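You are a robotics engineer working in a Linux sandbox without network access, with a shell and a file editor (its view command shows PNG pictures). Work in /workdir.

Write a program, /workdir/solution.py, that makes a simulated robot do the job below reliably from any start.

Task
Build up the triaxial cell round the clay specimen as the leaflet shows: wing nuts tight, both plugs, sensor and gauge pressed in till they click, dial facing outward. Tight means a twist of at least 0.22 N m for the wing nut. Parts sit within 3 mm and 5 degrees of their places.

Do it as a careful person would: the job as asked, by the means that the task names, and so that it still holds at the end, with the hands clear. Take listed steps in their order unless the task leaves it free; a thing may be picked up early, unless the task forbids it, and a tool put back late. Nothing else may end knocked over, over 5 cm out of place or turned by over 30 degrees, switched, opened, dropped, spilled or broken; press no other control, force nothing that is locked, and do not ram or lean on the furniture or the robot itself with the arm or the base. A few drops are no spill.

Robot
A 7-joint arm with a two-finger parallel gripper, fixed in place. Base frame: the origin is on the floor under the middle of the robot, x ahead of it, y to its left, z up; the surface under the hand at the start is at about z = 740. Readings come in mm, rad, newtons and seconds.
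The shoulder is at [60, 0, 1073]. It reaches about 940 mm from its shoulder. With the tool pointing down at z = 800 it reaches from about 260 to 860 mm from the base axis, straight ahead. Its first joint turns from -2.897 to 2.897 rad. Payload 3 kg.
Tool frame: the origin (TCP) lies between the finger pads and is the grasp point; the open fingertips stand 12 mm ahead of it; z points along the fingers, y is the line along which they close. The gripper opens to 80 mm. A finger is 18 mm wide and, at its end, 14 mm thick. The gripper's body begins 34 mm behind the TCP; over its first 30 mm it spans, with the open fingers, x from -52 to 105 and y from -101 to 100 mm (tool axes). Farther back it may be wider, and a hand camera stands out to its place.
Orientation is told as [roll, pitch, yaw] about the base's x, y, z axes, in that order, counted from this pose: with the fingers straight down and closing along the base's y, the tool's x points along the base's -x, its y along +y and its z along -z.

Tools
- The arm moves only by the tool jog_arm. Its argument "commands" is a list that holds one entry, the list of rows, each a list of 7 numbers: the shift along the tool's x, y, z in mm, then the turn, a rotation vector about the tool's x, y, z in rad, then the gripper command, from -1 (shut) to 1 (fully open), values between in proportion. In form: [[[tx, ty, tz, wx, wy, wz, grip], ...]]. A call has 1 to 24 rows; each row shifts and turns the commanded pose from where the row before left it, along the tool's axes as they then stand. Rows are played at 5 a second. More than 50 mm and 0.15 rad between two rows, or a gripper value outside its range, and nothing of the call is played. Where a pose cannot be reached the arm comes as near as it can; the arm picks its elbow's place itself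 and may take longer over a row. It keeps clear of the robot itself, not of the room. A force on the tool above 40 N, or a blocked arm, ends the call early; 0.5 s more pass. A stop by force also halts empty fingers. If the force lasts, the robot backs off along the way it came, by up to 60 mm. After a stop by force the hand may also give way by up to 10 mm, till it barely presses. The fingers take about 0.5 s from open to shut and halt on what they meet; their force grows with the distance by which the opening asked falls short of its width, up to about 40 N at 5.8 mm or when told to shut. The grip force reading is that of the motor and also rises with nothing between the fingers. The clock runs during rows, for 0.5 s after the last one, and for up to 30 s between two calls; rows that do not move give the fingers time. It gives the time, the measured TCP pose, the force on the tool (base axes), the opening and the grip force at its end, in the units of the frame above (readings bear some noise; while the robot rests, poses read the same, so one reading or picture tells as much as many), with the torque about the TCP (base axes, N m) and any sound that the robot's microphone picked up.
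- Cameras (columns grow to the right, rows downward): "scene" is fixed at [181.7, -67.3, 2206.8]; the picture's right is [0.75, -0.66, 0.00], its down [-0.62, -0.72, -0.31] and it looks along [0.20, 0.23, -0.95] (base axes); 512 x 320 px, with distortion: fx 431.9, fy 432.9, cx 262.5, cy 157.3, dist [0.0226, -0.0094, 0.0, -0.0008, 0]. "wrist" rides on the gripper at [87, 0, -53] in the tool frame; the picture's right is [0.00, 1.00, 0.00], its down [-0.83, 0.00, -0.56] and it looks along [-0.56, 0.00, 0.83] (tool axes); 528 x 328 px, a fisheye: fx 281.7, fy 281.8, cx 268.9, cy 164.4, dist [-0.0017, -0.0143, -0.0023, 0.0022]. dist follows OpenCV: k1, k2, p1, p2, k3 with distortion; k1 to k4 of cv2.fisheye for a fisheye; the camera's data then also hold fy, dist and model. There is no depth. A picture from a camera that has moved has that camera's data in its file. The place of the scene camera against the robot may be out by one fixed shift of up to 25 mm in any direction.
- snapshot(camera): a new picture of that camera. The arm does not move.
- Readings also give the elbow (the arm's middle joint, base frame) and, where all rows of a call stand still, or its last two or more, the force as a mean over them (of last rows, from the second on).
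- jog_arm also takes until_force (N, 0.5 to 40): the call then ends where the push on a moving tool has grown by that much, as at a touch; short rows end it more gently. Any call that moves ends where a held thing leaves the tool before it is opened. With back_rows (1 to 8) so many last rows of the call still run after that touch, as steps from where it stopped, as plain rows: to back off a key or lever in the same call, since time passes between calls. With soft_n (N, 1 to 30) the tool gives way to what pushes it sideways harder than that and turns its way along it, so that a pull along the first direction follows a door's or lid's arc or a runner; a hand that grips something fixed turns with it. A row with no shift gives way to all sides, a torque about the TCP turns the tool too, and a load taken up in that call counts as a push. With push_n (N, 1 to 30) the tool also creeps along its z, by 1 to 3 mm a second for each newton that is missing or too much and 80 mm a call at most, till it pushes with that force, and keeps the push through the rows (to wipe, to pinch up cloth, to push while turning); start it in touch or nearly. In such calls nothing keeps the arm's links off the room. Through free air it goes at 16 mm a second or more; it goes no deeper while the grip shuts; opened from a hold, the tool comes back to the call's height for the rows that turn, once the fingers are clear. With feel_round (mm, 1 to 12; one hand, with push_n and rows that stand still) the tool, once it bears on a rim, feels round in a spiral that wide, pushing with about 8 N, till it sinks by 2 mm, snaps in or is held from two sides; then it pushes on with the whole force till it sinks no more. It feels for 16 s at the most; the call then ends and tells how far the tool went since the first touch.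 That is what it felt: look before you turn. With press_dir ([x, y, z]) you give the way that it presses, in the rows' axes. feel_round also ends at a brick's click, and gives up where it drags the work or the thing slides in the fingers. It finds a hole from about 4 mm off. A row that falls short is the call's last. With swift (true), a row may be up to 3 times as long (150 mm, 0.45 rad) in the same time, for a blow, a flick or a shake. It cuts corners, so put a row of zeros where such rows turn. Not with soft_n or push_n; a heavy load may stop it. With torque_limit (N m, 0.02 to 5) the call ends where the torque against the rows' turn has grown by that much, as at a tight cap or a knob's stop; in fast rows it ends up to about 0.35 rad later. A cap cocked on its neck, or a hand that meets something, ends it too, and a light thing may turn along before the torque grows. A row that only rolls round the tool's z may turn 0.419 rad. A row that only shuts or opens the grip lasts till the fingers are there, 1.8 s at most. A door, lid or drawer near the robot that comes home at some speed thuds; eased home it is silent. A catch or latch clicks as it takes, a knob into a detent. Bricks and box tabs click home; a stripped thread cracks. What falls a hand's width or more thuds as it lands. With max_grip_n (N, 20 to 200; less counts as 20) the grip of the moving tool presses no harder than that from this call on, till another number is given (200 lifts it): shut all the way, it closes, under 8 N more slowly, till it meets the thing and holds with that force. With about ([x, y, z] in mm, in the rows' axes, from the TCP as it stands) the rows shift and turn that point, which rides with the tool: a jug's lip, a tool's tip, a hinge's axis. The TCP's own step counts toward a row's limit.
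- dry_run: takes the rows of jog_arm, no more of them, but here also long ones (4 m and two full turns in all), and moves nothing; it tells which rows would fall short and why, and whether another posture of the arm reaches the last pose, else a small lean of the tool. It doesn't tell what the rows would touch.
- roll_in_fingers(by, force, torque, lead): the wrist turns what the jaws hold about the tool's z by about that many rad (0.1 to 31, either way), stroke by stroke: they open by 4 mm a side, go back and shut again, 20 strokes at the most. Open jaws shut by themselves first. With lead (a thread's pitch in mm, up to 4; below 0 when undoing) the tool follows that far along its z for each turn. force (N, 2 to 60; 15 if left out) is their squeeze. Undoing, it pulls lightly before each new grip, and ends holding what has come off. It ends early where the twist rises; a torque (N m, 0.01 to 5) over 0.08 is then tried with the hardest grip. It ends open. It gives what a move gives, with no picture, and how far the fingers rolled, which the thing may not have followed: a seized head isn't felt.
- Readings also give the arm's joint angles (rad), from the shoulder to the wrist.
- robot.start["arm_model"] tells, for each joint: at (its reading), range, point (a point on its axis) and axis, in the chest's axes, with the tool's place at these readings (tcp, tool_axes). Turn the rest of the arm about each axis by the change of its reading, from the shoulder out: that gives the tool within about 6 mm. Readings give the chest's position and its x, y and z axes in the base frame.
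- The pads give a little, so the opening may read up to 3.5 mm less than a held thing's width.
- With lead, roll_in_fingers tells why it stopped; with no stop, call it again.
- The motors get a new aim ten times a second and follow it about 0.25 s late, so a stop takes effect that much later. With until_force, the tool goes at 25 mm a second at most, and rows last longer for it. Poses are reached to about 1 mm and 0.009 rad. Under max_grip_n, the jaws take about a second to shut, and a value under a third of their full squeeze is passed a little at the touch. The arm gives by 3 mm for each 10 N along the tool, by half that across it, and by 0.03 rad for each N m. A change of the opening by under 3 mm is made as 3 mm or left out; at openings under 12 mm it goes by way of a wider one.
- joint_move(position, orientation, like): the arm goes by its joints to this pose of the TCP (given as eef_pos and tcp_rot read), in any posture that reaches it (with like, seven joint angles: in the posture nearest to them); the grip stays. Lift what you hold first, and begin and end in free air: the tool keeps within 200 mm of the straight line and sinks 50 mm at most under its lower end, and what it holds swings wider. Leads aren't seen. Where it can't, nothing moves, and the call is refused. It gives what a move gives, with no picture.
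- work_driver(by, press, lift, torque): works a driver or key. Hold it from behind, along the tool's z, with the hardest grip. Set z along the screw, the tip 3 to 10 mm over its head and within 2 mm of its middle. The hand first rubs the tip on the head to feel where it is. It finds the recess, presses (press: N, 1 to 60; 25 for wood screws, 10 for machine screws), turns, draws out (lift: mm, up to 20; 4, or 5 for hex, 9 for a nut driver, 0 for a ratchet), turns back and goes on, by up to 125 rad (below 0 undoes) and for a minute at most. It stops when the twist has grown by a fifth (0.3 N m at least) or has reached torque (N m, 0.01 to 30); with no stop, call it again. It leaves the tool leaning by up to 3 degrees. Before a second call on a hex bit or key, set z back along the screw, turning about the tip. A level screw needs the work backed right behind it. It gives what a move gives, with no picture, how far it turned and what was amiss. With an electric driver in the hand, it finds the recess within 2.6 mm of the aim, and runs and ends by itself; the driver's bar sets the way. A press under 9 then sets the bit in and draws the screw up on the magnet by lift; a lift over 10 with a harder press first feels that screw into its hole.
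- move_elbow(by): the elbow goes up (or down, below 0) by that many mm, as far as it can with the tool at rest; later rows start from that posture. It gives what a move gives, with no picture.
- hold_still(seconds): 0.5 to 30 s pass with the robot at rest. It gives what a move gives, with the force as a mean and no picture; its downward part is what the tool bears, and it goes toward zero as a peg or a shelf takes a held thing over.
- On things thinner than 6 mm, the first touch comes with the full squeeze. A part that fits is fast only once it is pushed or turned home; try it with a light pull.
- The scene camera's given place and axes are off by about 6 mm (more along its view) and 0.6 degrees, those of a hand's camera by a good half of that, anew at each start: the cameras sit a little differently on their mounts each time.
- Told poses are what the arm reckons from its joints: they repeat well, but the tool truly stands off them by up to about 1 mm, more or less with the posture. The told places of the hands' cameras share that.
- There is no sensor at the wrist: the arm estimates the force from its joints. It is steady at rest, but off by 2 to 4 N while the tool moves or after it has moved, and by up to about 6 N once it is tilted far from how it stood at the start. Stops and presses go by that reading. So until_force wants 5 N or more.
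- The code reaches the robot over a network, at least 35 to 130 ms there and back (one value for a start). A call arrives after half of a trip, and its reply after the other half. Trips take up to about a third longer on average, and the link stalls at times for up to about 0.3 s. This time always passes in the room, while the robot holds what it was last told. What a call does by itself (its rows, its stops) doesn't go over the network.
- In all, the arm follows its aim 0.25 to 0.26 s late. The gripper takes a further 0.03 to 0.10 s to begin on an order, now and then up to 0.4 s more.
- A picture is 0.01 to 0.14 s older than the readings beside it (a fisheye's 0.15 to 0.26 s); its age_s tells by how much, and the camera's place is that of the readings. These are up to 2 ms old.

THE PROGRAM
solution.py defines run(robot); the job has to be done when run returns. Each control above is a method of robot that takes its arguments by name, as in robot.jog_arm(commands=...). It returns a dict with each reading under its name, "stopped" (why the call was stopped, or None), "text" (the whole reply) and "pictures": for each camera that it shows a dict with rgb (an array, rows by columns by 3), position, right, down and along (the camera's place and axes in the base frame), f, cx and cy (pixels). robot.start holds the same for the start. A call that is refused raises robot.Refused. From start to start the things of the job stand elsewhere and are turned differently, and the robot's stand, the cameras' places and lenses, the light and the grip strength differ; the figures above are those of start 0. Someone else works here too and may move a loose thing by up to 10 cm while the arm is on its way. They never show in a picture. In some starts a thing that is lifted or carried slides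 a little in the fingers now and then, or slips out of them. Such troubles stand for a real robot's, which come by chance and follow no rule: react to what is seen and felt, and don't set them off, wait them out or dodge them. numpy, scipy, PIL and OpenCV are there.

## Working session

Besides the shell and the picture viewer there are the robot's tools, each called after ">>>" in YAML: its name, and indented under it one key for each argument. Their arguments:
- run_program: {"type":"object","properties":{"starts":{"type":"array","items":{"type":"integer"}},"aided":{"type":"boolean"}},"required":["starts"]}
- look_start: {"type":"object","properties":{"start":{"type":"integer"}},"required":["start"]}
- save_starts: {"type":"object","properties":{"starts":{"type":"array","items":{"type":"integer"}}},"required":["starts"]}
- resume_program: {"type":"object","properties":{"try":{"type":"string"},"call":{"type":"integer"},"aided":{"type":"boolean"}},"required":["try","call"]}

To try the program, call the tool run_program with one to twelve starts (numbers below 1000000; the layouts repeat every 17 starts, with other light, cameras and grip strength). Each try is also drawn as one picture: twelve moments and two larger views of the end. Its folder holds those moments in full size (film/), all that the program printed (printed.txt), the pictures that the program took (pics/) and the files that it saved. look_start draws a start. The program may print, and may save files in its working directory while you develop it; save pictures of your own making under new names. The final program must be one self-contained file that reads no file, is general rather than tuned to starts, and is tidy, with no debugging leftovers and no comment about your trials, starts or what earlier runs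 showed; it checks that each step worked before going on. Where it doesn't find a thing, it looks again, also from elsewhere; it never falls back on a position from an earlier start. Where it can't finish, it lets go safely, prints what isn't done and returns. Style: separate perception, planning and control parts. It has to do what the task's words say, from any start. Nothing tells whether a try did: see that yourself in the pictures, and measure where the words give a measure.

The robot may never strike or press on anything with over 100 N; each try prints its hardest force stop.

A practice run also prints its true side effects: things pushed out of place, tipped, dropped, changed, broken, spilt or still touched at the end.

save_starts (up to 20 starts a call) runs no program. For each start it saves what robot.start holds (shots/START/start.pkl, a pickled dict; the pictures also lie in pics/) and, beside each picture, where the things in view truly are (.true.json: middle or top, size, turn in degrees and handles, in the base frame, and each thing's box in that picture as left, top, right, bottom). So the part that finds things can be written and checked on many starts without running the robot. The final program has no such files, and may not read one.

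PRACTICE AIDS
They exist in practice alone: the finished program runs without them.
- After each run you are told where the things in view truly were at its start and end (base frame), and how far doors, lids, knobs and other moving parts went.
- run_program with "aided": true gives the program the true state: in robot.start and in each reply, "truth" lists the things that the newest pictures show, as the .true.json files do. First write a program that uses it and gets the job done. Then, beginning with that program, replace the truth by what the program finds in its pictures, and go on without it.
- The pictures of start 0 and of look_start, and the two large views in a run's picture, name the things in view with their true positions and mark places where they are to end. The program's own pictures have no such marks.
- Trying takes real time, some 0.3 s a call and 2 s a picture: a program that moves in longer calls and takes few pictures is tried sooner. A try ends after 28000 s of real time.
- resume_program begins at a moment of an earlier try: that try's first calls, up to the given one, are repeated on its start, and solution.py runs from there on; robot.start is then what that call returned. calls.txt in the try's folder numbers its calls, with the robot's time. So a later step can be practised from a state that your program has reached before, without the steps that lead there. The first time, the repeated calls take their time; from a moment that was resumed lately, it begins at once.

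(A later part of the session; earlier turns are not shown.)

```bash
cd /workdir; cat src/s30_picture.py src/s32_fit.py
```

```text
# ============================================================================
# Perception, 1: the wrist camera and its pictures
# ============================================================================

class Camera:
    """The wrist camera: its fisheye lens, its seat on the hand and the colour that it gives to grey."""

    def __init__(self, shot, tool):
        self.focal, self.centre = np.array([shot["f"], shot["fy"]]), np.array([shot["cx"], shot["cy"]])
        self.bend, self.size = np.r_[np.array(shot["dist"])[::-1], 1.0], np.array(shot["rgb"].shape[1::-1])
        axes = Rotation.from_matrix(np.c_[shot["right"], shot["down"], shot["along"]]).as_matrix()
        self.told = self.mount = inverse(tool) @ frame(shot["position"], axes)
        self.grey = np.median(shot["rgb"].reshape(-1, 3), axis=0).astype(np.float32)

    def pixels(self, points):
        """Where points, given in the camera's frame, show."""
        off_axis = np.hypot(points[..., 0], points[..., 1]) + 1e-9
        angle = np.arctan2(off_axis, points[..., 2])
        scale = angle * np.polyval(self.bend, np.minimum(angle, 1.3) ** 2) / off_axis
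        return points[..., :2] * scale[..., None] * self.focal + self.centre

    def rays(self, pixels):
        flat = (np.asarray(pixels, float) - self.centre) / self.focal
        bent = np.linalg.norm(flat, axis=-1, keepdims=True) + 1e-12
        angle = bent
        for _ in range(6):
            angle = bent / np.polyval(self.bend, angle ** 2)
        return np.concatenate([flat / bent * np.sin(angle), np.cos(angle)], -1)

    def tints(self, tones, standout):
        """Red, green and blue as logarithms against the bench's grey, and how much the place stands out."""
        return np.concatenate([np.log(np.maximum(np.exp(tones) - 17, 1) / (self.grey + 8)), standout[..., None]], -1)

    def hand_mask(self, opening):
        """Which pixels look past the hand."""
        mask = np.zeros(self.size[::-1], np.uint8)
        cv2.circle(mask, tuple(map(int, self.centre)), int(1.03 * self.focal[0]), 1, -1)
        for solid in FINGER_OUTLINE:
            for side in (1, -1):
                points = (solid.skin(4.0) + (0, opening / 2, 0)) * (1, side, 1)
                pixels = self.pixels(apply(inverse(self.mount), points))
                cv2.fillConvexPoly(mask, cv2.convexHull(np.rint(pixels).astype(np.int32)), 0)
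        return cv2.erode(mask, np.ones((7, 7), np.uint8), borderValue=0)


def sample(image, pixels, method=cv2.INTER_LINEAR):
    """The image's values at pixels given as an array of any shape."""
    flat = np.asarray(pixels, np.float32).reshape(-1, 2)
    padded = np.zeros((len(flat) // 512 + 1, 512, 2), np.float32)
    padded.reshape(-1, 2)[:len(flat)] = flat
    values = cv2.remap(image, padded, None, method, borderMode=cv2.BORDER_CONSTANT)
    return values.reshape((-1,) + image.shape[2:])[:len(flat)].reshape(np.shape(pixels)[:-1] + image.shape[2:])


def edge_field(tones, floor):
    """Edges as vectors of their doubled direction, about 1 long where they stand well over the floor."""
    dx, dy = (cv2.Sobel(tones, cv2.CV_32F, *order, scale=1 / 8) for order in ((1, 0), (0, 1)))
    xx, yy, xy = (cv2.transform(product, np.full((1, 3), 1 / 3)) for product in (dx * dx, dy * dy, dx * dy))
    return cv2.merge([(xx - yy) / (xx + yy + floor ** 2), 2 * xy / (xx + yy + floor ** 2)])


def doubled(normals):
    return np.stack([normals[..., 0] ** 2 - normals[..., 1] ** 2, 2 * normals[..., 0] * normals[..., 1]], -1)


# For each paint: log(red / green) and log(blue / green), how far they stray, and its lightness against the bench.
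PAINTS = {"red": (0.97, -0.17, 0.2, -3, 3), "blue": (-0.35, 0.5, 0.15, -3, 3), "yellow": (0.19, -1.25, 0.2, -3, 3),
          "brass": (0.21, -0.66, 0.1, -3, 3), "wood": (0.33, -0.38, 0.09, -3, 3), "grey": (0.0, 0.0, 0.09, -3, 3),
          "white": (0.04, -0.09, 0.1, 0.2, 3), "black": (0.0, 0.0, 0.15, -3, -0.3), "glass": (-0.07, 0.01, 0.03, -3, 3),
          "steel": (0.0, 0.0, 0.1, -3, 3)}


def likeness(tints, paint):
    """From 0 to 1, how much these tints look like the paint, which may be thinned with grey at its edges."""
    red, blue, stray, darkest, lightest = PAINTS[paint]
    light = tints[..., 1]
    a, b = tints[..., 0] - light, tints[..., 2] - light
    strength = np.clip((a * red + b * blue) / (red ** 2 + blue ** 2 + 1e-9), 0.7, 1.1)
    hue = np.exp(-((a - strength * red) ** 2 + (b - strength * blue) ** 2) / (2 * stray ** 2))
    shade = np.clip(0.5 + np.minimum(light - darkest, lightest - light) / 0.25, 0, 1)
    return hue * shade * (tints[..., 3] if paint == "steel" else 1)


class Picture:
    """One picture of the wrist camera, with the pose that the tool had."""

    def __init__(self, camera, rgb, tool, opening):
        self.camera, self.tool, self.opening = camera, tool, opening
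        self.rgb, self.free = rgb, camera.hand_mask(opening)
        self.tones = np.log(cv2.GaussianBlur(rgb.astype(np.float32), (0, 0), 0.7) + 25)
        self.floor = 0.012 + 3 * float(np.median(np.abs(np.diff(self.tones[::4], axis=1))))
        self.edges = edge_field(self.tones, self.floor)
        contrast = self.tones[..., 1] - np.log(cv2.medianBlur(np.ascontiguousarray(rgb[..., 1]), 71) + 25.0)
        self.standout = np.clip(np.maximum(contrast - 0.02, -contrast - 0.25) / 0.12, 0, 1).astype(np.float32)
        self.softened = {}

    @property
    def pose(self):
        return self.tool @ self.camera.mount

    @property
    def eye(self):
        return self.pose[:3, 3]

    def project(self, points):
        return self.camera.pixels(apply(inverse(self.pose), points))

    def shows(self, pixels):
        return sample(self.free, pixels, cv2.INTER_NEAREST) > 0

    def grain(self, point):
        """How many millimetres a pixel spans at the point."""
        return float(np.linalg.norm(self.eye - point) / self.camera.focal[0])

    def soft_edges(self, pixels):
        """The edges, spread over about so many pixels."""
        width = max(1, round(2 * pixels)) / 2
        if width not in self.softened:
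            self.softened[width] = cv2.GaussianBlur(self.edges * self.free[..., None], (0, 0), width)
        return self.softened[width]

    def slopes(self, points):
        """How the pixels of the points move as the points move along x, y and z."""
        pixels = self.project(points[:, None] + 0.05 * np.eye(4, 3))
        return np.swapaxes(pixels[:, :3] - pixels[:, 3:], 1, 2) / 0.05

    def edge_offsets(self, pixels, normals, reach):
        """How far along each normal the likeliest edge lies, and how clear it is."""
        steps = np.arange(-reach - 1, reach + 1.01, 0.5)
        line = pixels[:, None] + normals[:, None] * steps[:, None]
        along = normals[:, None, ::-1] * (-1, 1)
        profile = sum(sample(self.tones, line + side * along, cv2.INTER_CUBIC) for side in (-1, 0, 1)) / 3
        slope = np.sqrt(((profile[:, 2:] - profile[:, :-2]) ** 2).mean(2))
        before, middle, after, steps = slope[:, :-2], slope[:, 1:-1], slope[:, 2:], steps[2:-2]
        merit = np.sqrt(middle) * (middle >= np.maximum(before, after)) * np.exp(-(steps / reach) ** 2)
        best = np.arange(len(pixels)), merit.argmax(1)
        a, b, c = before[best], middle[best], after[best]
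        offsets = steps[best[1]] + 0.25 * np.clip((a - c) / (a - 2 * b + c - 1e-9), -1, 1)
        return offsets, (merit[best] > 0) * b ** 2 / (b ** 2 + self.floor ** 2)
# ============================================================================
# Perception, 2: fitting shapes to the edges in pictures
# ============================================================================

# How far a thing may lie from where it was thought to be: along x, y and z in mm, then about them in rad.
ON_A_LEVEL = np.array([30.0, 30.0, 1e-3, 1e-5, 1e-5, 1.0])
ANYHOW = np.array([30.0, 30.0, 4.0, 0.2, 0.2, 1.0])


class Outline:
    """The edges of a thing, as far as they should show in a picture."""

    def __init__(self, picture, thing, others=()):
        self.picture = picture
        points, tangents = thing.shape.outline(apply(inverse(thing.pose), picture.eye))
        points, tangents = apply(thing.pose, points), tangents @ thing.pose[:3, :3].T
        pixels = picture.project(points)
        shows = picture.shows(pixels) & ~hidden(points, picture.eye, thing, others)
        self.share = float(shows.mean()) if len(shows) else 0.0
        self.measure(points[shows], tangents[shows])

    def measure(self, points, tangents):
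        self.points, self.pixels = points, self.picture.project(points)
        self.flow = self.picture.slopes(points)
        self.normals = unit(np.einsum("nij,nj->ni", self.flow, tangents))[:, ::-1] * (-1, 1)
        self.slopes = np.einsum("ni,nij->nj", self.normals, self.flow)

    def agreement(self, pixels=None):
        """For each point, up to 1 where the picture has an edge that runs the same way."""
        return (sample(self.picture.edges, self.pixels if pixels is None else pixels) * doubled(self.normals)).sum(-1)

    def comb(self, shifts, blur):
        """The summed agreement for each of many small shifts of the thing, with the edges blurred by so many mm."""
        if not len(self.points):
            return np.zeros(len(shifts))
        every = slice(None, None, 1 + len(self.points) // 150)
        edges = self.picture.soft_edges(blur / self.picture.grain(self.points.mean(0)))
        pixels = self.pixels[every] + np.einsum("nij,mj->mni", self.flow[every], shifts)
        return (sample(edges, pixels) * doubled(self.normals[every])).sum(-1).mean(1) * len(self.points)

    def leverage(self, pivot):
        """How far each point moves across its edge, in pixels, for a shift of the thing and a turn about the pivot."""
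        return np.c_[self.slopes, np.cross(self.points - pivot, self.slopes)]


class FingerOutline(Outline):
    """The edges of the two fingers."""

    LINES = [((8.8, 9.3, 7), (8.8, 9.3, -4)), ((8.8, 14.25, 7), (8.8, 14.25, -4)), ((8.8, 2, 9.4), (8.8, 13.2, 9.4)),
             ((9.55, 16.2, -8), (9.55, 23.4, -19)), ((9.55, 8.5, -8), (9.55, 15.6, -19)), ((6, 7.9, -6.2), (-6, 7.9, -6.2))]

    def __init__(self, picture):
        self.picture = picture
        rows = [((p + (0, picture.opening / 2, 0)) * side, unit(np.subtract(b, a)) * side)
                for side in ((1, 1, 1), (1, -1, 1)) for a, b in self.LINES for p in midpoints(a, b, 1.1)]
        points, tangents = map(np.array, zip(*rows))
        self.measure(apply(picture.tool, points), tangents @ picture.tool[:3, :3].T)


def hidden(points, eye, thing, others):
    """Which points of the thing lie behind one of the others."""
    behind, sight = np.zeros(len(points), bool), thing.middle - eye
    for other in others:
        nearest = eye + sight * np.clip((other.middle - eye) @ sight / (sight @ sight), 0, 1)
        if other is not thing and np.linalg.norm(other.middle - nearest) < other.shape.size + thing.shape.size:
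            into = inverse(other.pose)
            behind |= other.shape.hides(apply(into, points), apply(into, eye))
    return behind


def robust_step(rows, offsets, weights, reach, stiffness, pull):
    """The change that best explains the offsets, when stray ones count little and a prior pulls on it."""
    change = np.zeros(len(pull))
    for _ in range(4):
        trust = 2.5 * weights / (1 + ((offsets - rows @ change) / max(0.5, reach / 3)) ** 2) ** 2
        change = np.linalg.solve(rows.T @ (rows * trust[:, None]) + stiffness, rows.T @ (trust * offsets) + stiffness @ pull)
    return change


def twist_between(A, B):
    return np.r_[B[:3, 3] - A[:3, 3], turn_vector(B[:3, :3] @ A[:3, :3].T)]


def settle(thing, pictures, others=(), spread=ON_A_LEVEL, axes=np.eye(3), reaches=(4, 3, 2, 1.5, 1.5)):
    """Moves the thing till its outline lies on the edges in the pictures."""
    into = np.kron(np.eye(2), axes.T) / spread[:, None]
    centred = frame(thing.shape.middle)
    first = thing.pose @ centred
    for reach in reaches:
        outlines = [o for o in (Outline(picture, thing, others) for picture in pictures) if len(o.points)]
        if not outlines:
            break
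        offsets, weights = np.hstack([o.picture.edge_offsets(o.pixels, o.normals, reach) for o in outlines])
        rows, now = np.vstack([o.leverage(thing.middle) for o in outlines]), thing.pose @ centred
        change = robust_step(rows, offsets, weights, reach, into.T @ into, twist_between(now, first))
        thing.pose = nudged(now, change) @ inverse(centred)
    return thing


def comb(thing, pictures, others, turns, span, step, keep=1):
    """Tries the thing at all shifts within the span and at all these turns. Gives the best few, as new things."""
    steps = np.arange(-round(span / step), round(span / step) + 1) * step
    shifts = np.array([(x, y, 0) for x in steps for y in steps])
    trials, merits = [], []
    for angle in turns:
        trial = Thing(thing.kind, frame(thing.middle) @ turn_z(angle) @ frame(-thing.middle) @ thing.pose)
        outlines = [Outline(picture, trial, [other for other in others if other is not thing]) for picture in pictures]
        merit = sum(outline.comb(shifts, 0.7 * step) for outline in outlines) / (20 + sum(len(o.points) for o in outlines))
        trial.pose = frame(shifts[merit.argmax()]) @ trial.pose
        trials.append(trial)
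        merits.append(merit.max())
    merits = np.array(merits)
    peaks = np.flatnonzero(merits >= np.maximum(np.roll(merits, 1), np.roll(merits, -1)))
    return [trials[k] for k in peaks[np.argsort(-merits[peaks])][:keep]]


def coat_in(picture, thing, others):
    """The tints that the picture has where the thing's painted spots should show, and these spots' paints."""
    points, paints = thing.shape.coat(apply(inverse(thing.pose), picture.eye))
    points = apply(thing.pose, points)
    pixels = picture.project(points)
    shows = picture.shows(pixels) & ~hidden(points, picture.eye, thing, others)
    return picture.camera.tints(sample(picture.tones, pixels[shows]), sample(picture.standout, pixels[shows])), paints[shows]


class Evidence:
    """How well pictures bear out a thing's edges and its paints, each from 0 to 1, and how much of it they show."""

    def __init__(self, thing, pictures, others=()):
        outlines = [Outline(picture, thing, others) for picture in pictures]
        self.seen, self.edges, self.paint = sum(outline.share for outline in outlines), 0.0, 0.0
        if self.seen > 0.1:
            self.edges = float(np.concatenate([outline.agreement() for outline in outlines]).mean())
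            tints, paints = map(np.concatenate, zip(*(coat_in(picture, thing, others) for picture in pictures)))
            weights = {paint: (paints == paint).sum() ** 0.25 for paint in set(paints)}
            self.paint = sum(weight * float(likeness(tints[paints == paint], paint).mean())
                             for paint, weight in weights.items()) / (1e-6 + sum(weights.values()))

    @property
    def merit(self):
        return self.edges * (0.4 + 0.6 * self.paint) * min(1.0, self.seen / 1.5)


def best_views(thing, pictures, count=4):
    """The pictures that show the thing largest and most from above."""
    def worth(picture):
        sight = picture.eye - thing.middle
        corners = apply(thing.pose, thing.shape.skin[::len(thing.shape.skin) // 12])
        return picture.shows(picture.project(corners)).mean() * sight[2] / (sight @ sight)
    return [picture for picture in sorted(pictures, key=worth)[:-count - 1:-1] if worth(picture) > 0]


def align_fingers(camera, pictures):
    """A first correction of the camera's seat: the shift that lays the fingers' outlines on their edges."""
    shifts = np.mgrid[-12:12.1:0.75, -12:12.1:0.75, -14:14.1:2].reshape(3, -1).T
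    merit = -0.001 * (shifts ** 2).sum(1)
    for picture in pictures:
        outline = FingerOutline(picture)
        seen = camera.pixels(apply(inverse(picture.pose), outline.points) - shifts[:, None])
        merit += outline.agreement(seen).mean(1)
    camera.mount = camera.mount @ frame(shifts[merit.argmax()])


def calibrate(camera, finger_pictures, sightings, things, reaches=(4, 3, 2, 1.5, 1.5)):
    """Finds the camera's seat on the hand, together with the places of things seen in several pictures."""
    spread = np.r_[[4.0] * 3, [0.01] * 3, np.tile(ON_A_LEVEL, len(sightings))]
    for reach in reaches:
        seen = [(FingerOutline(picture), None) for picture in finger_pictures]
        seen += [(Outline(picture, thing, things), k) for k, (thing, views) in enumerate(sightings) for picture in views]
        blocks, found = [], []
        for outline, k in seen:
            rows, pose = np.zeros((len(outline.points), len(spread))), outline.picture.pose
            rows[:, :6] = -outline.leverage(pose[:3, 3]) @ np.kron(np.eye(2), pose[:3, :3])
            if k is not None:
                rows[:, 6 * k + 6:6 * k + 12] = outline.leverage(sightings[k][0].pose[:3, 3])
            blocks.append(rows)
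            found.append(outline.picture.edge_offsets(outline.pixels, outline.normals, reach))
        pull = np.r_[twist_between(np.eye(4), inverse(camera.mount) @ camera.told), np.zeros(len(spread) - 6)]
        change = robust_step(np.vstack(blocks), *np.hstack(found), reach, np.diag(spread ** -2.0), pull).reshape(-1, 6)
        camera.mount = camera.mount @ nudged(np.eye(4), change[0])
        for (thing, _), twist in zip(sightings, change[1:]):
            thing.pose = nudged(thing.pose, twist)
```

```bash
cd /workdir; cat src/s34_search.py src/s40_arm.py src/s60_control.py
```

```text
# ============================================================================
# Perception, 3: finding things
# ============================================================================

def lying(axis_height, roll=0.0):
    return shift(z=axis_height) @ ON_ITS_BACK @ turn_z(roll)


class Rest:
    """A way in which a kind of thing rests, and its look from above at the height where it shows best."""

    def __init__(self, kind, pose, level, headings=1, turns=1, cell=2.4):
        self.kind, self.level, self.cell = kind, level, cell
        shape = SHAPES[kind]
        self.pose = frame(-apply(pose, shape.middle) * (1, 1, 0)) @ pose
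        self.headings = np.arange(headings) * 2 * math.pi / headings
        self.turns = np.arange(turns) * 2 * math.pi / turns if turns >= headings else np.linspace(-1, 1, turns) * math.pi / headings
        eye = apply(inverse(self.pose), (0.1, 0.2, 5000))
        points, tangents = shape.outline(eye)
        points, tangents = apply(self.pose, points), tangents @ self.pose[:3, :3].T
        near = (np.abs(points[:, 2] - level) < 5 * cell) & (np.abs(tangents[:, 2]) < 0.9)
        self.points, self.normals = points[near], unit(np.cross(tangents[near], UP))
        spots, paints = shape.coat(eye)
        spots = apply(self.pose, spots)
        near = np.abs(spots[:, 2] - level) < 5 * cell
        self.spots = {paint: spots[near & (paints == paint)] for paint in sorted(set(paints[near]))}
        self.size = float(np.hypot(*self.points[:, :2].T).max())

    def kernel(self, points, weights):
        half = int(self.size / self.cell) + 2
        kernel = np.zeros((2 * half + 1, 2 * half + 1), np.float32)
        cells = np.clip(np.rint(points[:, :2] / self.cell).astype(int) + half, 0, 2 * half)
        np.add.at(kernel, (cells[:, 1], cells[:, 0]), weights)
        return kernel

    def merit(self, plan, yaw):
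        """For each cell of the plan, how well the thing would fit there with this heading."""
        spin = turn_z(yaw)
        points, ways = apply(spin, self.points), doubled(apply(spin, self.normals)) / len(self.points)
        layers = [(plan.edges[k], self.kernel(points, ways[:, k])) for k in (0, 1)]
        total = sum(len(spots) ** 0.25 for spots in self.spots.values())
        layers += [(plan.painted(paint), self.kernel(apply(spin, spots), 0.5 * len(spots) ** -0.75 / total))
                   for paint, spots in self.spots.items()]
        return sum(cv2.filter2D(layer, -1, kernel, borderType=cv2.BORDER_CONSTANT) for layer, kernel in layers)

    def candidates(self, plan, within, count):
        """The thing at its likeliest places on the plan."""
        allowed, things = plan.seen & within(plan.places), []
        places, merits = plan.places[allowed], np.array([self.merit(plan, yaw)[allowed] for yaw in self.headings])
        best = merits.max(0)
        least = max(0.03, 0.3 * best.max(initial=0))
        while len(things) < count and best.max(initial=0) > least:
            k = best.argmax()
            things.append(Thing(self.kind, shift(*places[k], TABLE_Z) @ turn_z(self.headings[merits[:, k].argmax()]) @ self.pose))
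            best[np.linalg.norm(places - places[k], axis=1) < self.size + 4] = -1
        return things


LEVEL = np.eye(4)
RESTS = [Rest("base", LEVEL, 22, 60, 5, 4.5), Rest("leaflet", LEVEL, 6, 72, 7, 7.0), Rest("head", LEVEL, 22, 7, 48, 4.5),
         Rest("tray", LEVEL, 6, 48, 5, 4.5), Rest("rack", LEVEL, 22, 60, 5, 4.5),
         Rest("ring", shift(z=RAIL_TOP), 22), Rest("ring", LEVEL, 6), Rest("disc", shift(z=RAIL_TOP), 22), Rest("disc", LEVEL, 6),
         Rest("wall", LEVEL, WALL_HEIGHT), Rest("wall", LEVEL, 0), Rest("specimen", LEVEL, 75), Rest("cap", LEVEL, 22),
         Rest("gauge", lying(11), 22, 12, 30), Rest("gauge", lying(11, math.pi), 22, 12, 30), Rest("holder", LEVEL, 12),
         Rest("sensor", lying(11), 12, 7, 24), Rest("red plug", lying(9.5), 12, 3, 18), Rest("vent plug", lying(8), 12, 3, 18),
         Rest("nut", lying(9.5), 12, 9, 24), Rest("ram", LEVEL, 75), Rest("ball", shift(z=7), 12)]


class Plan:
    """Pictures laid together as a view from above, which is true for whatever lies at one height."""

    def __init__(self, pictures, masks, window, level, cell):
        self.corner, self.cell = np.array(window[0], float), cell
        columns, rows = 8 * np.ceil(np.subtract(window[1], window[0]) / (8 * cell)).astype(int)
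        coarse = np.mgrid[-4.5:rows + 8:8, -4.5:columns + 8:8][::-1].transpose(1, 2, 0) * cell + self.corner
        coarse = np.dstack([coarse, np.full(coarse.shape[:2], TABLE_Z + level)])
        sums = np.zeros((rows, columns, 7), np.float32)
        for picture, mask in zip(pictures, masks):
            sight, pixels = picture.eye - coarse, picture.project(coarse)
            worth = np.maximum(sight[..., 2], 0) ** 4 / (sight ** 2).sum(-1) ** 3 * 300 ** 2
            left, top, wide, high = cv2.boundingRect((picture.shows(pixels) & (worth > 0.03)).astype(np.uint8))
            left, top, right, bottom = max(left - 2, 0), max(top - 2, 0), left + wide + 2, top + high + 2
            spread = np.dstack([pixels, worth])[top:bottom, left:right].astype(np.float32)
            x, y, worth = cv2.split(cv2.resize(spread, None, fx=8, fy=8)[8:-8, 8:-8]) if wide else (None,) * 3
            if worth is not None:
                worth *= cv2.remap(mask, x, y, cv2.INTER_NEAREST)
                tones, standout = (cv2.remap(image, x, y, cv2.INTER_LINEAR, borderMode=cv2.BORDER_REPLICATE)
                                   for image in (picture.tones, picture.standout))
                layers = cv2.merge([edge_field(tones, picture.floor * 1.2), tones, standout, np.ones_like(worth)])
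                sums[8 * top:8 * top + len(x), 8 * left:8 * left + x.shape[1]] += layers * worth[..., None]
        self.seen = sums[..., 6] > 0.03
        self.places = np.mgrid[:rows, :columns][::-1].transpose(1, 2, 0) * cell + self.corner
        means = sums / np.maximum(sums[..., 6:], 0.03)
        self.edges = cv2.split(cv2.GaussianBlur(means[..., :2], (0, 0), 0.6))
        self.tints, self.paints = pictures[0].camera.tints(means[..., 2:5], means[..., 5]), {}

    def painted(self, paint):
        if paint not in self.paints:
            self.paints[paint] = (likeness(self.tints, paint) * self.seen).astype(np.float32)
        return self.paints[paint]


def uncovered(picture, things):
    """Which pixels show neither the hand nor one of these things."""
    covered = np.zeros_like(picture.free)
    for thing in things:
        for points in thing.shape.lumps:
            seen = apply(inverse(picture.pose) @ thing.pose, points)
            seen = seen[seen[:, 2] > 0.2 * np.linalg.norm(seen, axis=1)]
            if len(seen) > 2:
                pixels = np.rint(picture.camera.pixels(seen)).astype(np.int32)
                cv2.fillConvexPoly(covered, cv2.convexHull(pixels), 1)
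    return picture.free & (1 - cv2.dilate(covered, np.ones((5, 5), np.uint8)))


def overlap(a, b):
    """How deep two things would reach into each other."""
    if np.linalg.norm(a.middle - b.middle) > a.shape.size + b.shape.size:
        return 0.0
    small, large = sorted((a, b), key=lambda thing: thing.shape.size)
    return -float(large.shape.distance(apply(inverse(large.pose) @ small.pose, small.shape.skin)).min())


def search(kinds, pictures, known, window, within):
    """Everything in the window that may be of one of these kinds, with its evidence, the likeliest first."""
    masks, plans, found = [uncovered(picture, known) for picture in pictures], {}, []
    for rest in RESTS:
        if rest.kind in kinds:
            key = rest.level, rest.cell
            plan = plans[key] = plans.get(key) or Plan(pictures, masks, window, *key)
            for rough in rest.candidates(plan, within, 2 + 2 * kinds.count(rest.kind) + 4 * (len(rest.turns) < 9)):
                views = best_views(rough, pictures)
                if not views:
                    continue
                span = 4 + min(0.5 * rest.size, 18) * (len(rest.turns) > 1)
                for thing in comb(rough, views[:3], known, rest.turns, span, 0.5 + 0.55 * rest.cell, 1 + len(rest.turns) // 12):
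                    settle(thing, views, known, reaches=(rest.cell + 0.6, 2, 1.5))
                    if all(overlap(thing, other) < 4 for other in known):
                        found.append((Evidence(thing, views, known), thing))
    return sorted(found, key=lambda pair: -pair[0].merit)
# ============================================================================
# Planning, 1: the arm's kinematics and the room it needs
# ============================================================================

class Kinematics:
    """Forward and inverse kinematics, for many joint sets at once, from the model that the robot tells."""

    def __init__(self, start):
        model = start["arm_model"]
        self.low, self.high = np.array(model["range"]).T
        points = np.array(model["point"] + [model["tcp"]]) + start["chest position"]
        axes, tool = unit(model["axis"]), np.array(model["tool_axes"]).T
        for k, angle in enumerate(model["at"]):
            back = turn(-angle * axes[k])[:3, :3]
            points[k + 1:] = (points[k + 1:] - points[k]) @ back.T + points[k]
            axes[k + 1:], tool = axes[k + 1:] @ back.T, back @ tool
        self.shoulder, self.steps, self.axes = points[0], np.diff(points, axis=0), axes
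        self.tool = Rotation.from_matrix(tool).as_matrix()
        self.spins = [np.cross(np.eye(3), axis) for axis in axes]

    def links(self, q):
        """For each joint its place and the axes of the link after it, and the place of the TCP."""
        place, axes = np.tile(self.shoulder, (len(q), 1)), np.eye(3)
        places, frames = [], []
        for k, spin in enumerate(self.spins):
            sin, cos = np.sin(q[:, k])[:, None, None], np.cos(q[:, k])[:, None, None]
            axes = axes @ (np.eye(3) + sin * spin + (1 - cos) * (spin @ spin))
            places.append(place)
            frames.append(axes)
            place = place + axes @ self.steps[k]
        return places, frames, place

    def forward(self, q):
        _, frames, tcp = self.links(np.atleast_2d(q))
        return np.array([frame(place, axes @ self.tool) for place, axes in zip(tcp, frames[-1])])

    def wrist_frames(self, q):
        """The frames of the forearm and of the wrist, both at the sixth joint."""
        places, frames, _ = self.links(q)
        return [np.array([frame(*pair) for pair in zip(places[5], frames[k])]) for k in (4, 5)]

    def azimuth(self, place):
        return heading(np.asarray(place) - self.shoulder)

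    def radius(self, place):
        return float(np.linalg.norm((np.asarray(place) - self.shoulder)[:2]))

    def first_guess(self, pose):
        wrist = pose[:3, 3] - 200 * pose[:3, 2]
        azimuth = self.azimuth(wrist)
        upright = turn(unit(np.cross(pose[:3, 2], -UP)) * angle_between(pose[:3, 2], -UP)) @ pose
        middle = (self.low[6] + self.high[6]) / 2
        spin = middle + wrap(azimuth - heading(-upright[:3, 0]) - middle)
        return np.array([azimuth, 0.3, 0, 1.9, 0, 0.95, np.clip(spin, self.low[6] + 0.1, self.high[6] - 0.1)])

    def reach(self, poses):
        """Joint angles with the elbow up, and how much room is left: below 0 the pose is out of reach."""
        poses = np.asarray(poses)
        guesses = np.array([self.first_guess(pose) for pose in poses])
        q, room = guesses.copy(), np.full(len(poses), -1.0)
        near = np.linalg.norm(poses[:, :3, 3] - 207 * poses[:, :3, 2] - self.shoulder, axis=1) < 810
        for twist in (0.0, -1.4, 1.4):
            open_ = np.flatnonzero(near & (room < 0.15))
            if len(open_):
                found, left = self.solve(poses[open_], guesses[open_] + twist * np.array([0, 0, 0, 0, 1, 0, -0.8]))
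                better = left > room[open_]
                q[open_[better]], room[open_[better]] = found[better], left[better]
        return q, room

    def solve(self, poses, seeds, rounds=30):
        poses = np.asarray(poses)
        q = np.array(np.broadcast_to(seeds, (len(poses), 7)), float)
        for step in range(rounds):
            places, frames, tcp = self.links(q)
            twist = Rotation.from_matrix(poses[:, :3, :3] @ np.swapaxes(frames[-1] @ self.tool, 1, 2)).as_rotvec()
            miss = np.c_[(poses[:, :3, 3] - tcp) / 400, twist]
            axes = np.stack([axes @ axis for axes, axis in zip(frames, self.axes)], 1)
            J = np.swapaxes(np.concatenate([np.cross(axes, tcp[:, None] - np.stack(places, 1)) / 400, axes], 2), 1, 2)
            wish = np.clip(self.low + 0.3 - q, 0, None) - np.clip(q - self.high + 0.3, 0, None)
            wish[:, 2] -= 0.3 * q[:, 2]
            wish *= step < rounds - 6
            pull = np.linalg.solve(J @ np.swapaxes(J, 1, 2) + 1e-3 * np.eye(6), miss[..., None] - J @ wish[..., None])
            move = wish + (np.swapaxes(J, 1, 2) @ pull)[..., 0]
            q = np.clip(q + move / np.maximum(1, np.abs(move).max(1, keepdims=True) / 0.4), self.low, self.high)
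        room = np.minimum(np.minimum(q - self.low, self.high - q).min(1) - 0.04, q[:, 3] - 0.6)
        return q, np.where(np.abs(miss).max(1) < 2e-3, room, -1.0)


def disk(radius):
    size = int(radius + 0.5)
    return (np.hypot(*np.mgrid[-size:size + 1, -size:size + 1]) <= radius + 0.3).astype(np.uint8)


class Space:
    """The bench as a map of heights, one cell a millimetre. Where the hand has room, it can also rise freely."""

    MARGINS = (1, 2, 4, 7, 12, 20)

    def __init__(self, kinematics, things):
        self.kinematics = kinematics
        points = np.vstack([apply(thing.pose, thing.shape.skin) for thing in things])
        self.corner = np.floor(points[:, :2].min(0)) - 30
        cells = np.rint(points[:, :2] - self.corner).astype(int)
        heights = np.zeros(cells.max(0) + 30, np.float32)
        np.maximum.at(heights, (cells[:, 0], cells[:, 1]), (points[:, 2] - TABLE_Z).astype(np.float32))
        heights = cv2.morphologyEx(heights, cv2.MORPH_CLOSE, np.ones((5, 5), np.uint8))
        self.maps, grown = {}, 0
        for margin in self.MARGINS:
            self.maps[margin] = heights = cv2.dilate(heights, disk(margin - grown))
            grown = margin

    def lack(self, poses, points, margin):
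        """How far each pose must rise for its points to stand over everything within the margin of them."""
        heights, lacks = self.maps[margin], []
        for chunk in np.array_split(np.asarray(poses, np.float32), 1 + len(poses) // 100):
            x, y, z = np.swapaxes(chunk[:, :3, :3] @ points.T.astype(np.float32) + chunk[:, :3, 3:], 0, 1)
            rows = np.clip(x - np.float32(self.corner[0] - 0.5), 0, heights.shape[0] - 1).astype(np.intp)
            columns = np.clip(y - np.float32(self.corner[1] - 0.5), 0, heights.shape[1] - 1).astype(np.intp)
            lacks.append((heights[rows, columns] - z).max(1, initial=-np.inf) + TABLE_Z)
        return np.concatenate(lacks)

    def arm_lack(self, q):
        forearm, wrist = self.kinematics.wrist_frames(q)
        return np.maximum(self.lack(forearm, FOREARM_POINTS, 20), self.lack(wrist, WRIST_POINTS, 12))

    def crowds_robot(self, poses):
        ends = np.array([(110.0, 0, -70), (0, 104, -60), (0, -104, -60), (0, 0, 0), (-53, 0, -70), (0, 0, -200)])
        offsets = (poses[:, :2, :3] @ ends.T + poses[:, :2, 3:]) - self.kinematics.shoulder[:2, None]
        return np.linalg.norm(offsets, axis=1).min(1) < 190

    def grade(self, poses, opening):
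        """From 0, where the hand would touch something, to 4, where it has ample room."""
        grades, fingers = np.zeros(len(poses), int), finger_points(opening)
        left = np.flatnonzero(~self.crowds_robot(poses))
        for grade, (near, far) in enumerate(((1, 4), (2, 4), (4, 7), (7, 12)), 1):
            left = left[self.lack(poses[left], fingers, near) < 0.0]
            left = left[self.lack(poses[left], HAND_POINTS, far) < -1.5 * grade]
            grades[left] = grade
        return grades

    def cruise_lack(self, poses, opening, load):
        """How far the poses must rise for the hand and the points of its load to travel safely."""
        return np.max([self.lack(poses, points, 20) for points in (finger_points(opening), HAND_POINTS, load)], 0) + 18
# ============================================================================
# Control: moving the hand and working the fingers
# ============================================================================

class Trouble(Exception):
    """A step did not go as meant."""


class Arm:
    """Turns wishes about the tool's pose into calls on the robot, and keeps the last reading."""

    def __init__(self, robot):
        self.robot, self.reading = robot, robot.start
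        self.aim, self.opening, self.heard = self.pose, 80.0, ""

    @property
    def pose(self):
        return pose_of(self.reading)

    @property
    def joints(self):
        return np.array(self.reading["joint angles"])

    @property
    def width(self):
        return self.reading["width"]

    def call(self, name, **arguments):
        self.reading = getattr(self.robot, name)(**arguments)
        self.heard += self.reading["text"]
        return self.reading

    def jog(self, steps, **options):
        """Plays relative steps, each a frame in the tool's axes. Tells whether something stopped them."""
        rows = [[*map(float, step[:3, 3]), *map(float, turn_vector(step)), self.opening / 40 - 1] for step in steps]
        stopped = False
        for first in range(0, len(rows), 24):
            reading = self.call("jog_arm", commands=[rows[first:first + 24]], **options)
            stopped = bool(reading["stopped"]) or "out of reach" in reading["text"]
            if stopped:
                break
        self._track(functools.reduce(np.matmul, steps, self.aim), stopped)
        return stopped

    def _track(self, end, stopped):
        """Reckons where the commanded pose lies now. The readings scatter about it, so they only draw it along."""
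        measured = self.pose
        if stopped:
            way = unit(end[:3, 3] - self.aim[:3, 3])
            end = frame(self.aim[:3, 3] + way * (way @ (measured[:3, 3] - self.aim[:3, 3])), end[:3, :3])
        distance, angle = gap(end, measured)
        self.aim = frame(between(end, measured, 1.0 if distance > 1.5 else 0.2)[:3, 3],
                         between(end, measured, 1.0 if angle > 0.012 else 0.1)[:3, :3])

    def follow(self, goals, pace=45.0, **options):
        """Goes through the poses in straight lines, gently at both ends. Tells whether something stopped it."""
        corners = [self.aim] + list(goals)
        lengths = [max(distance, 330 * angle, 1e-3) for distance, angle in map(gap, corners, corners[1:])]
        marks = np.cumsum([0] + lengths)
        done, stride, poses = 0.0, min(pace, 8.0), corners[:1]
        while done < marks[-1] - 1e-6:
            left = marks[-1] - done
            stride = min(pace, 1.6 * stride, max(6.0, 0.6 * left))
            done = min(marks[-1], done + stride)
            k = min(len(lengths), int(np.searchsorted(marks, done - 1e-9))) - 1
            poses.append(between(corners[k], corners[k + 1], (done - marks[k]) / lengths[k]))
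        return self.jog([inverse(a) @ b for a, b in zip(poses, poses[1:])], **options)

    def move(self, *goals, pace=45.0):
        """A move through free air, which must arrive."""
        stopped = self.follow(goals, pace)
        distance, angle = gap(self.pose, goals[-1])
        if stopped or distance > 8 or angle > 0.05:
            raise Trouble("the arm did not arrive")

    def feel(self, goal, force=5.0, pace=3.0):
        """Goes toward the goal till the tool meets something. Tells whether it did."""
        return self.follow([goal], pace, until_force=force)

    def rest(self, seconds=0.5):
        return self.call("hold_still", seconds=seconds)

    def set_fingers(self, opening, force=200.0):
        self.opening = float(np.clip(opening, 0, 80))
        self.jog([np.eye(4)] * 3, max_grip_n=force)
        return self.width
```

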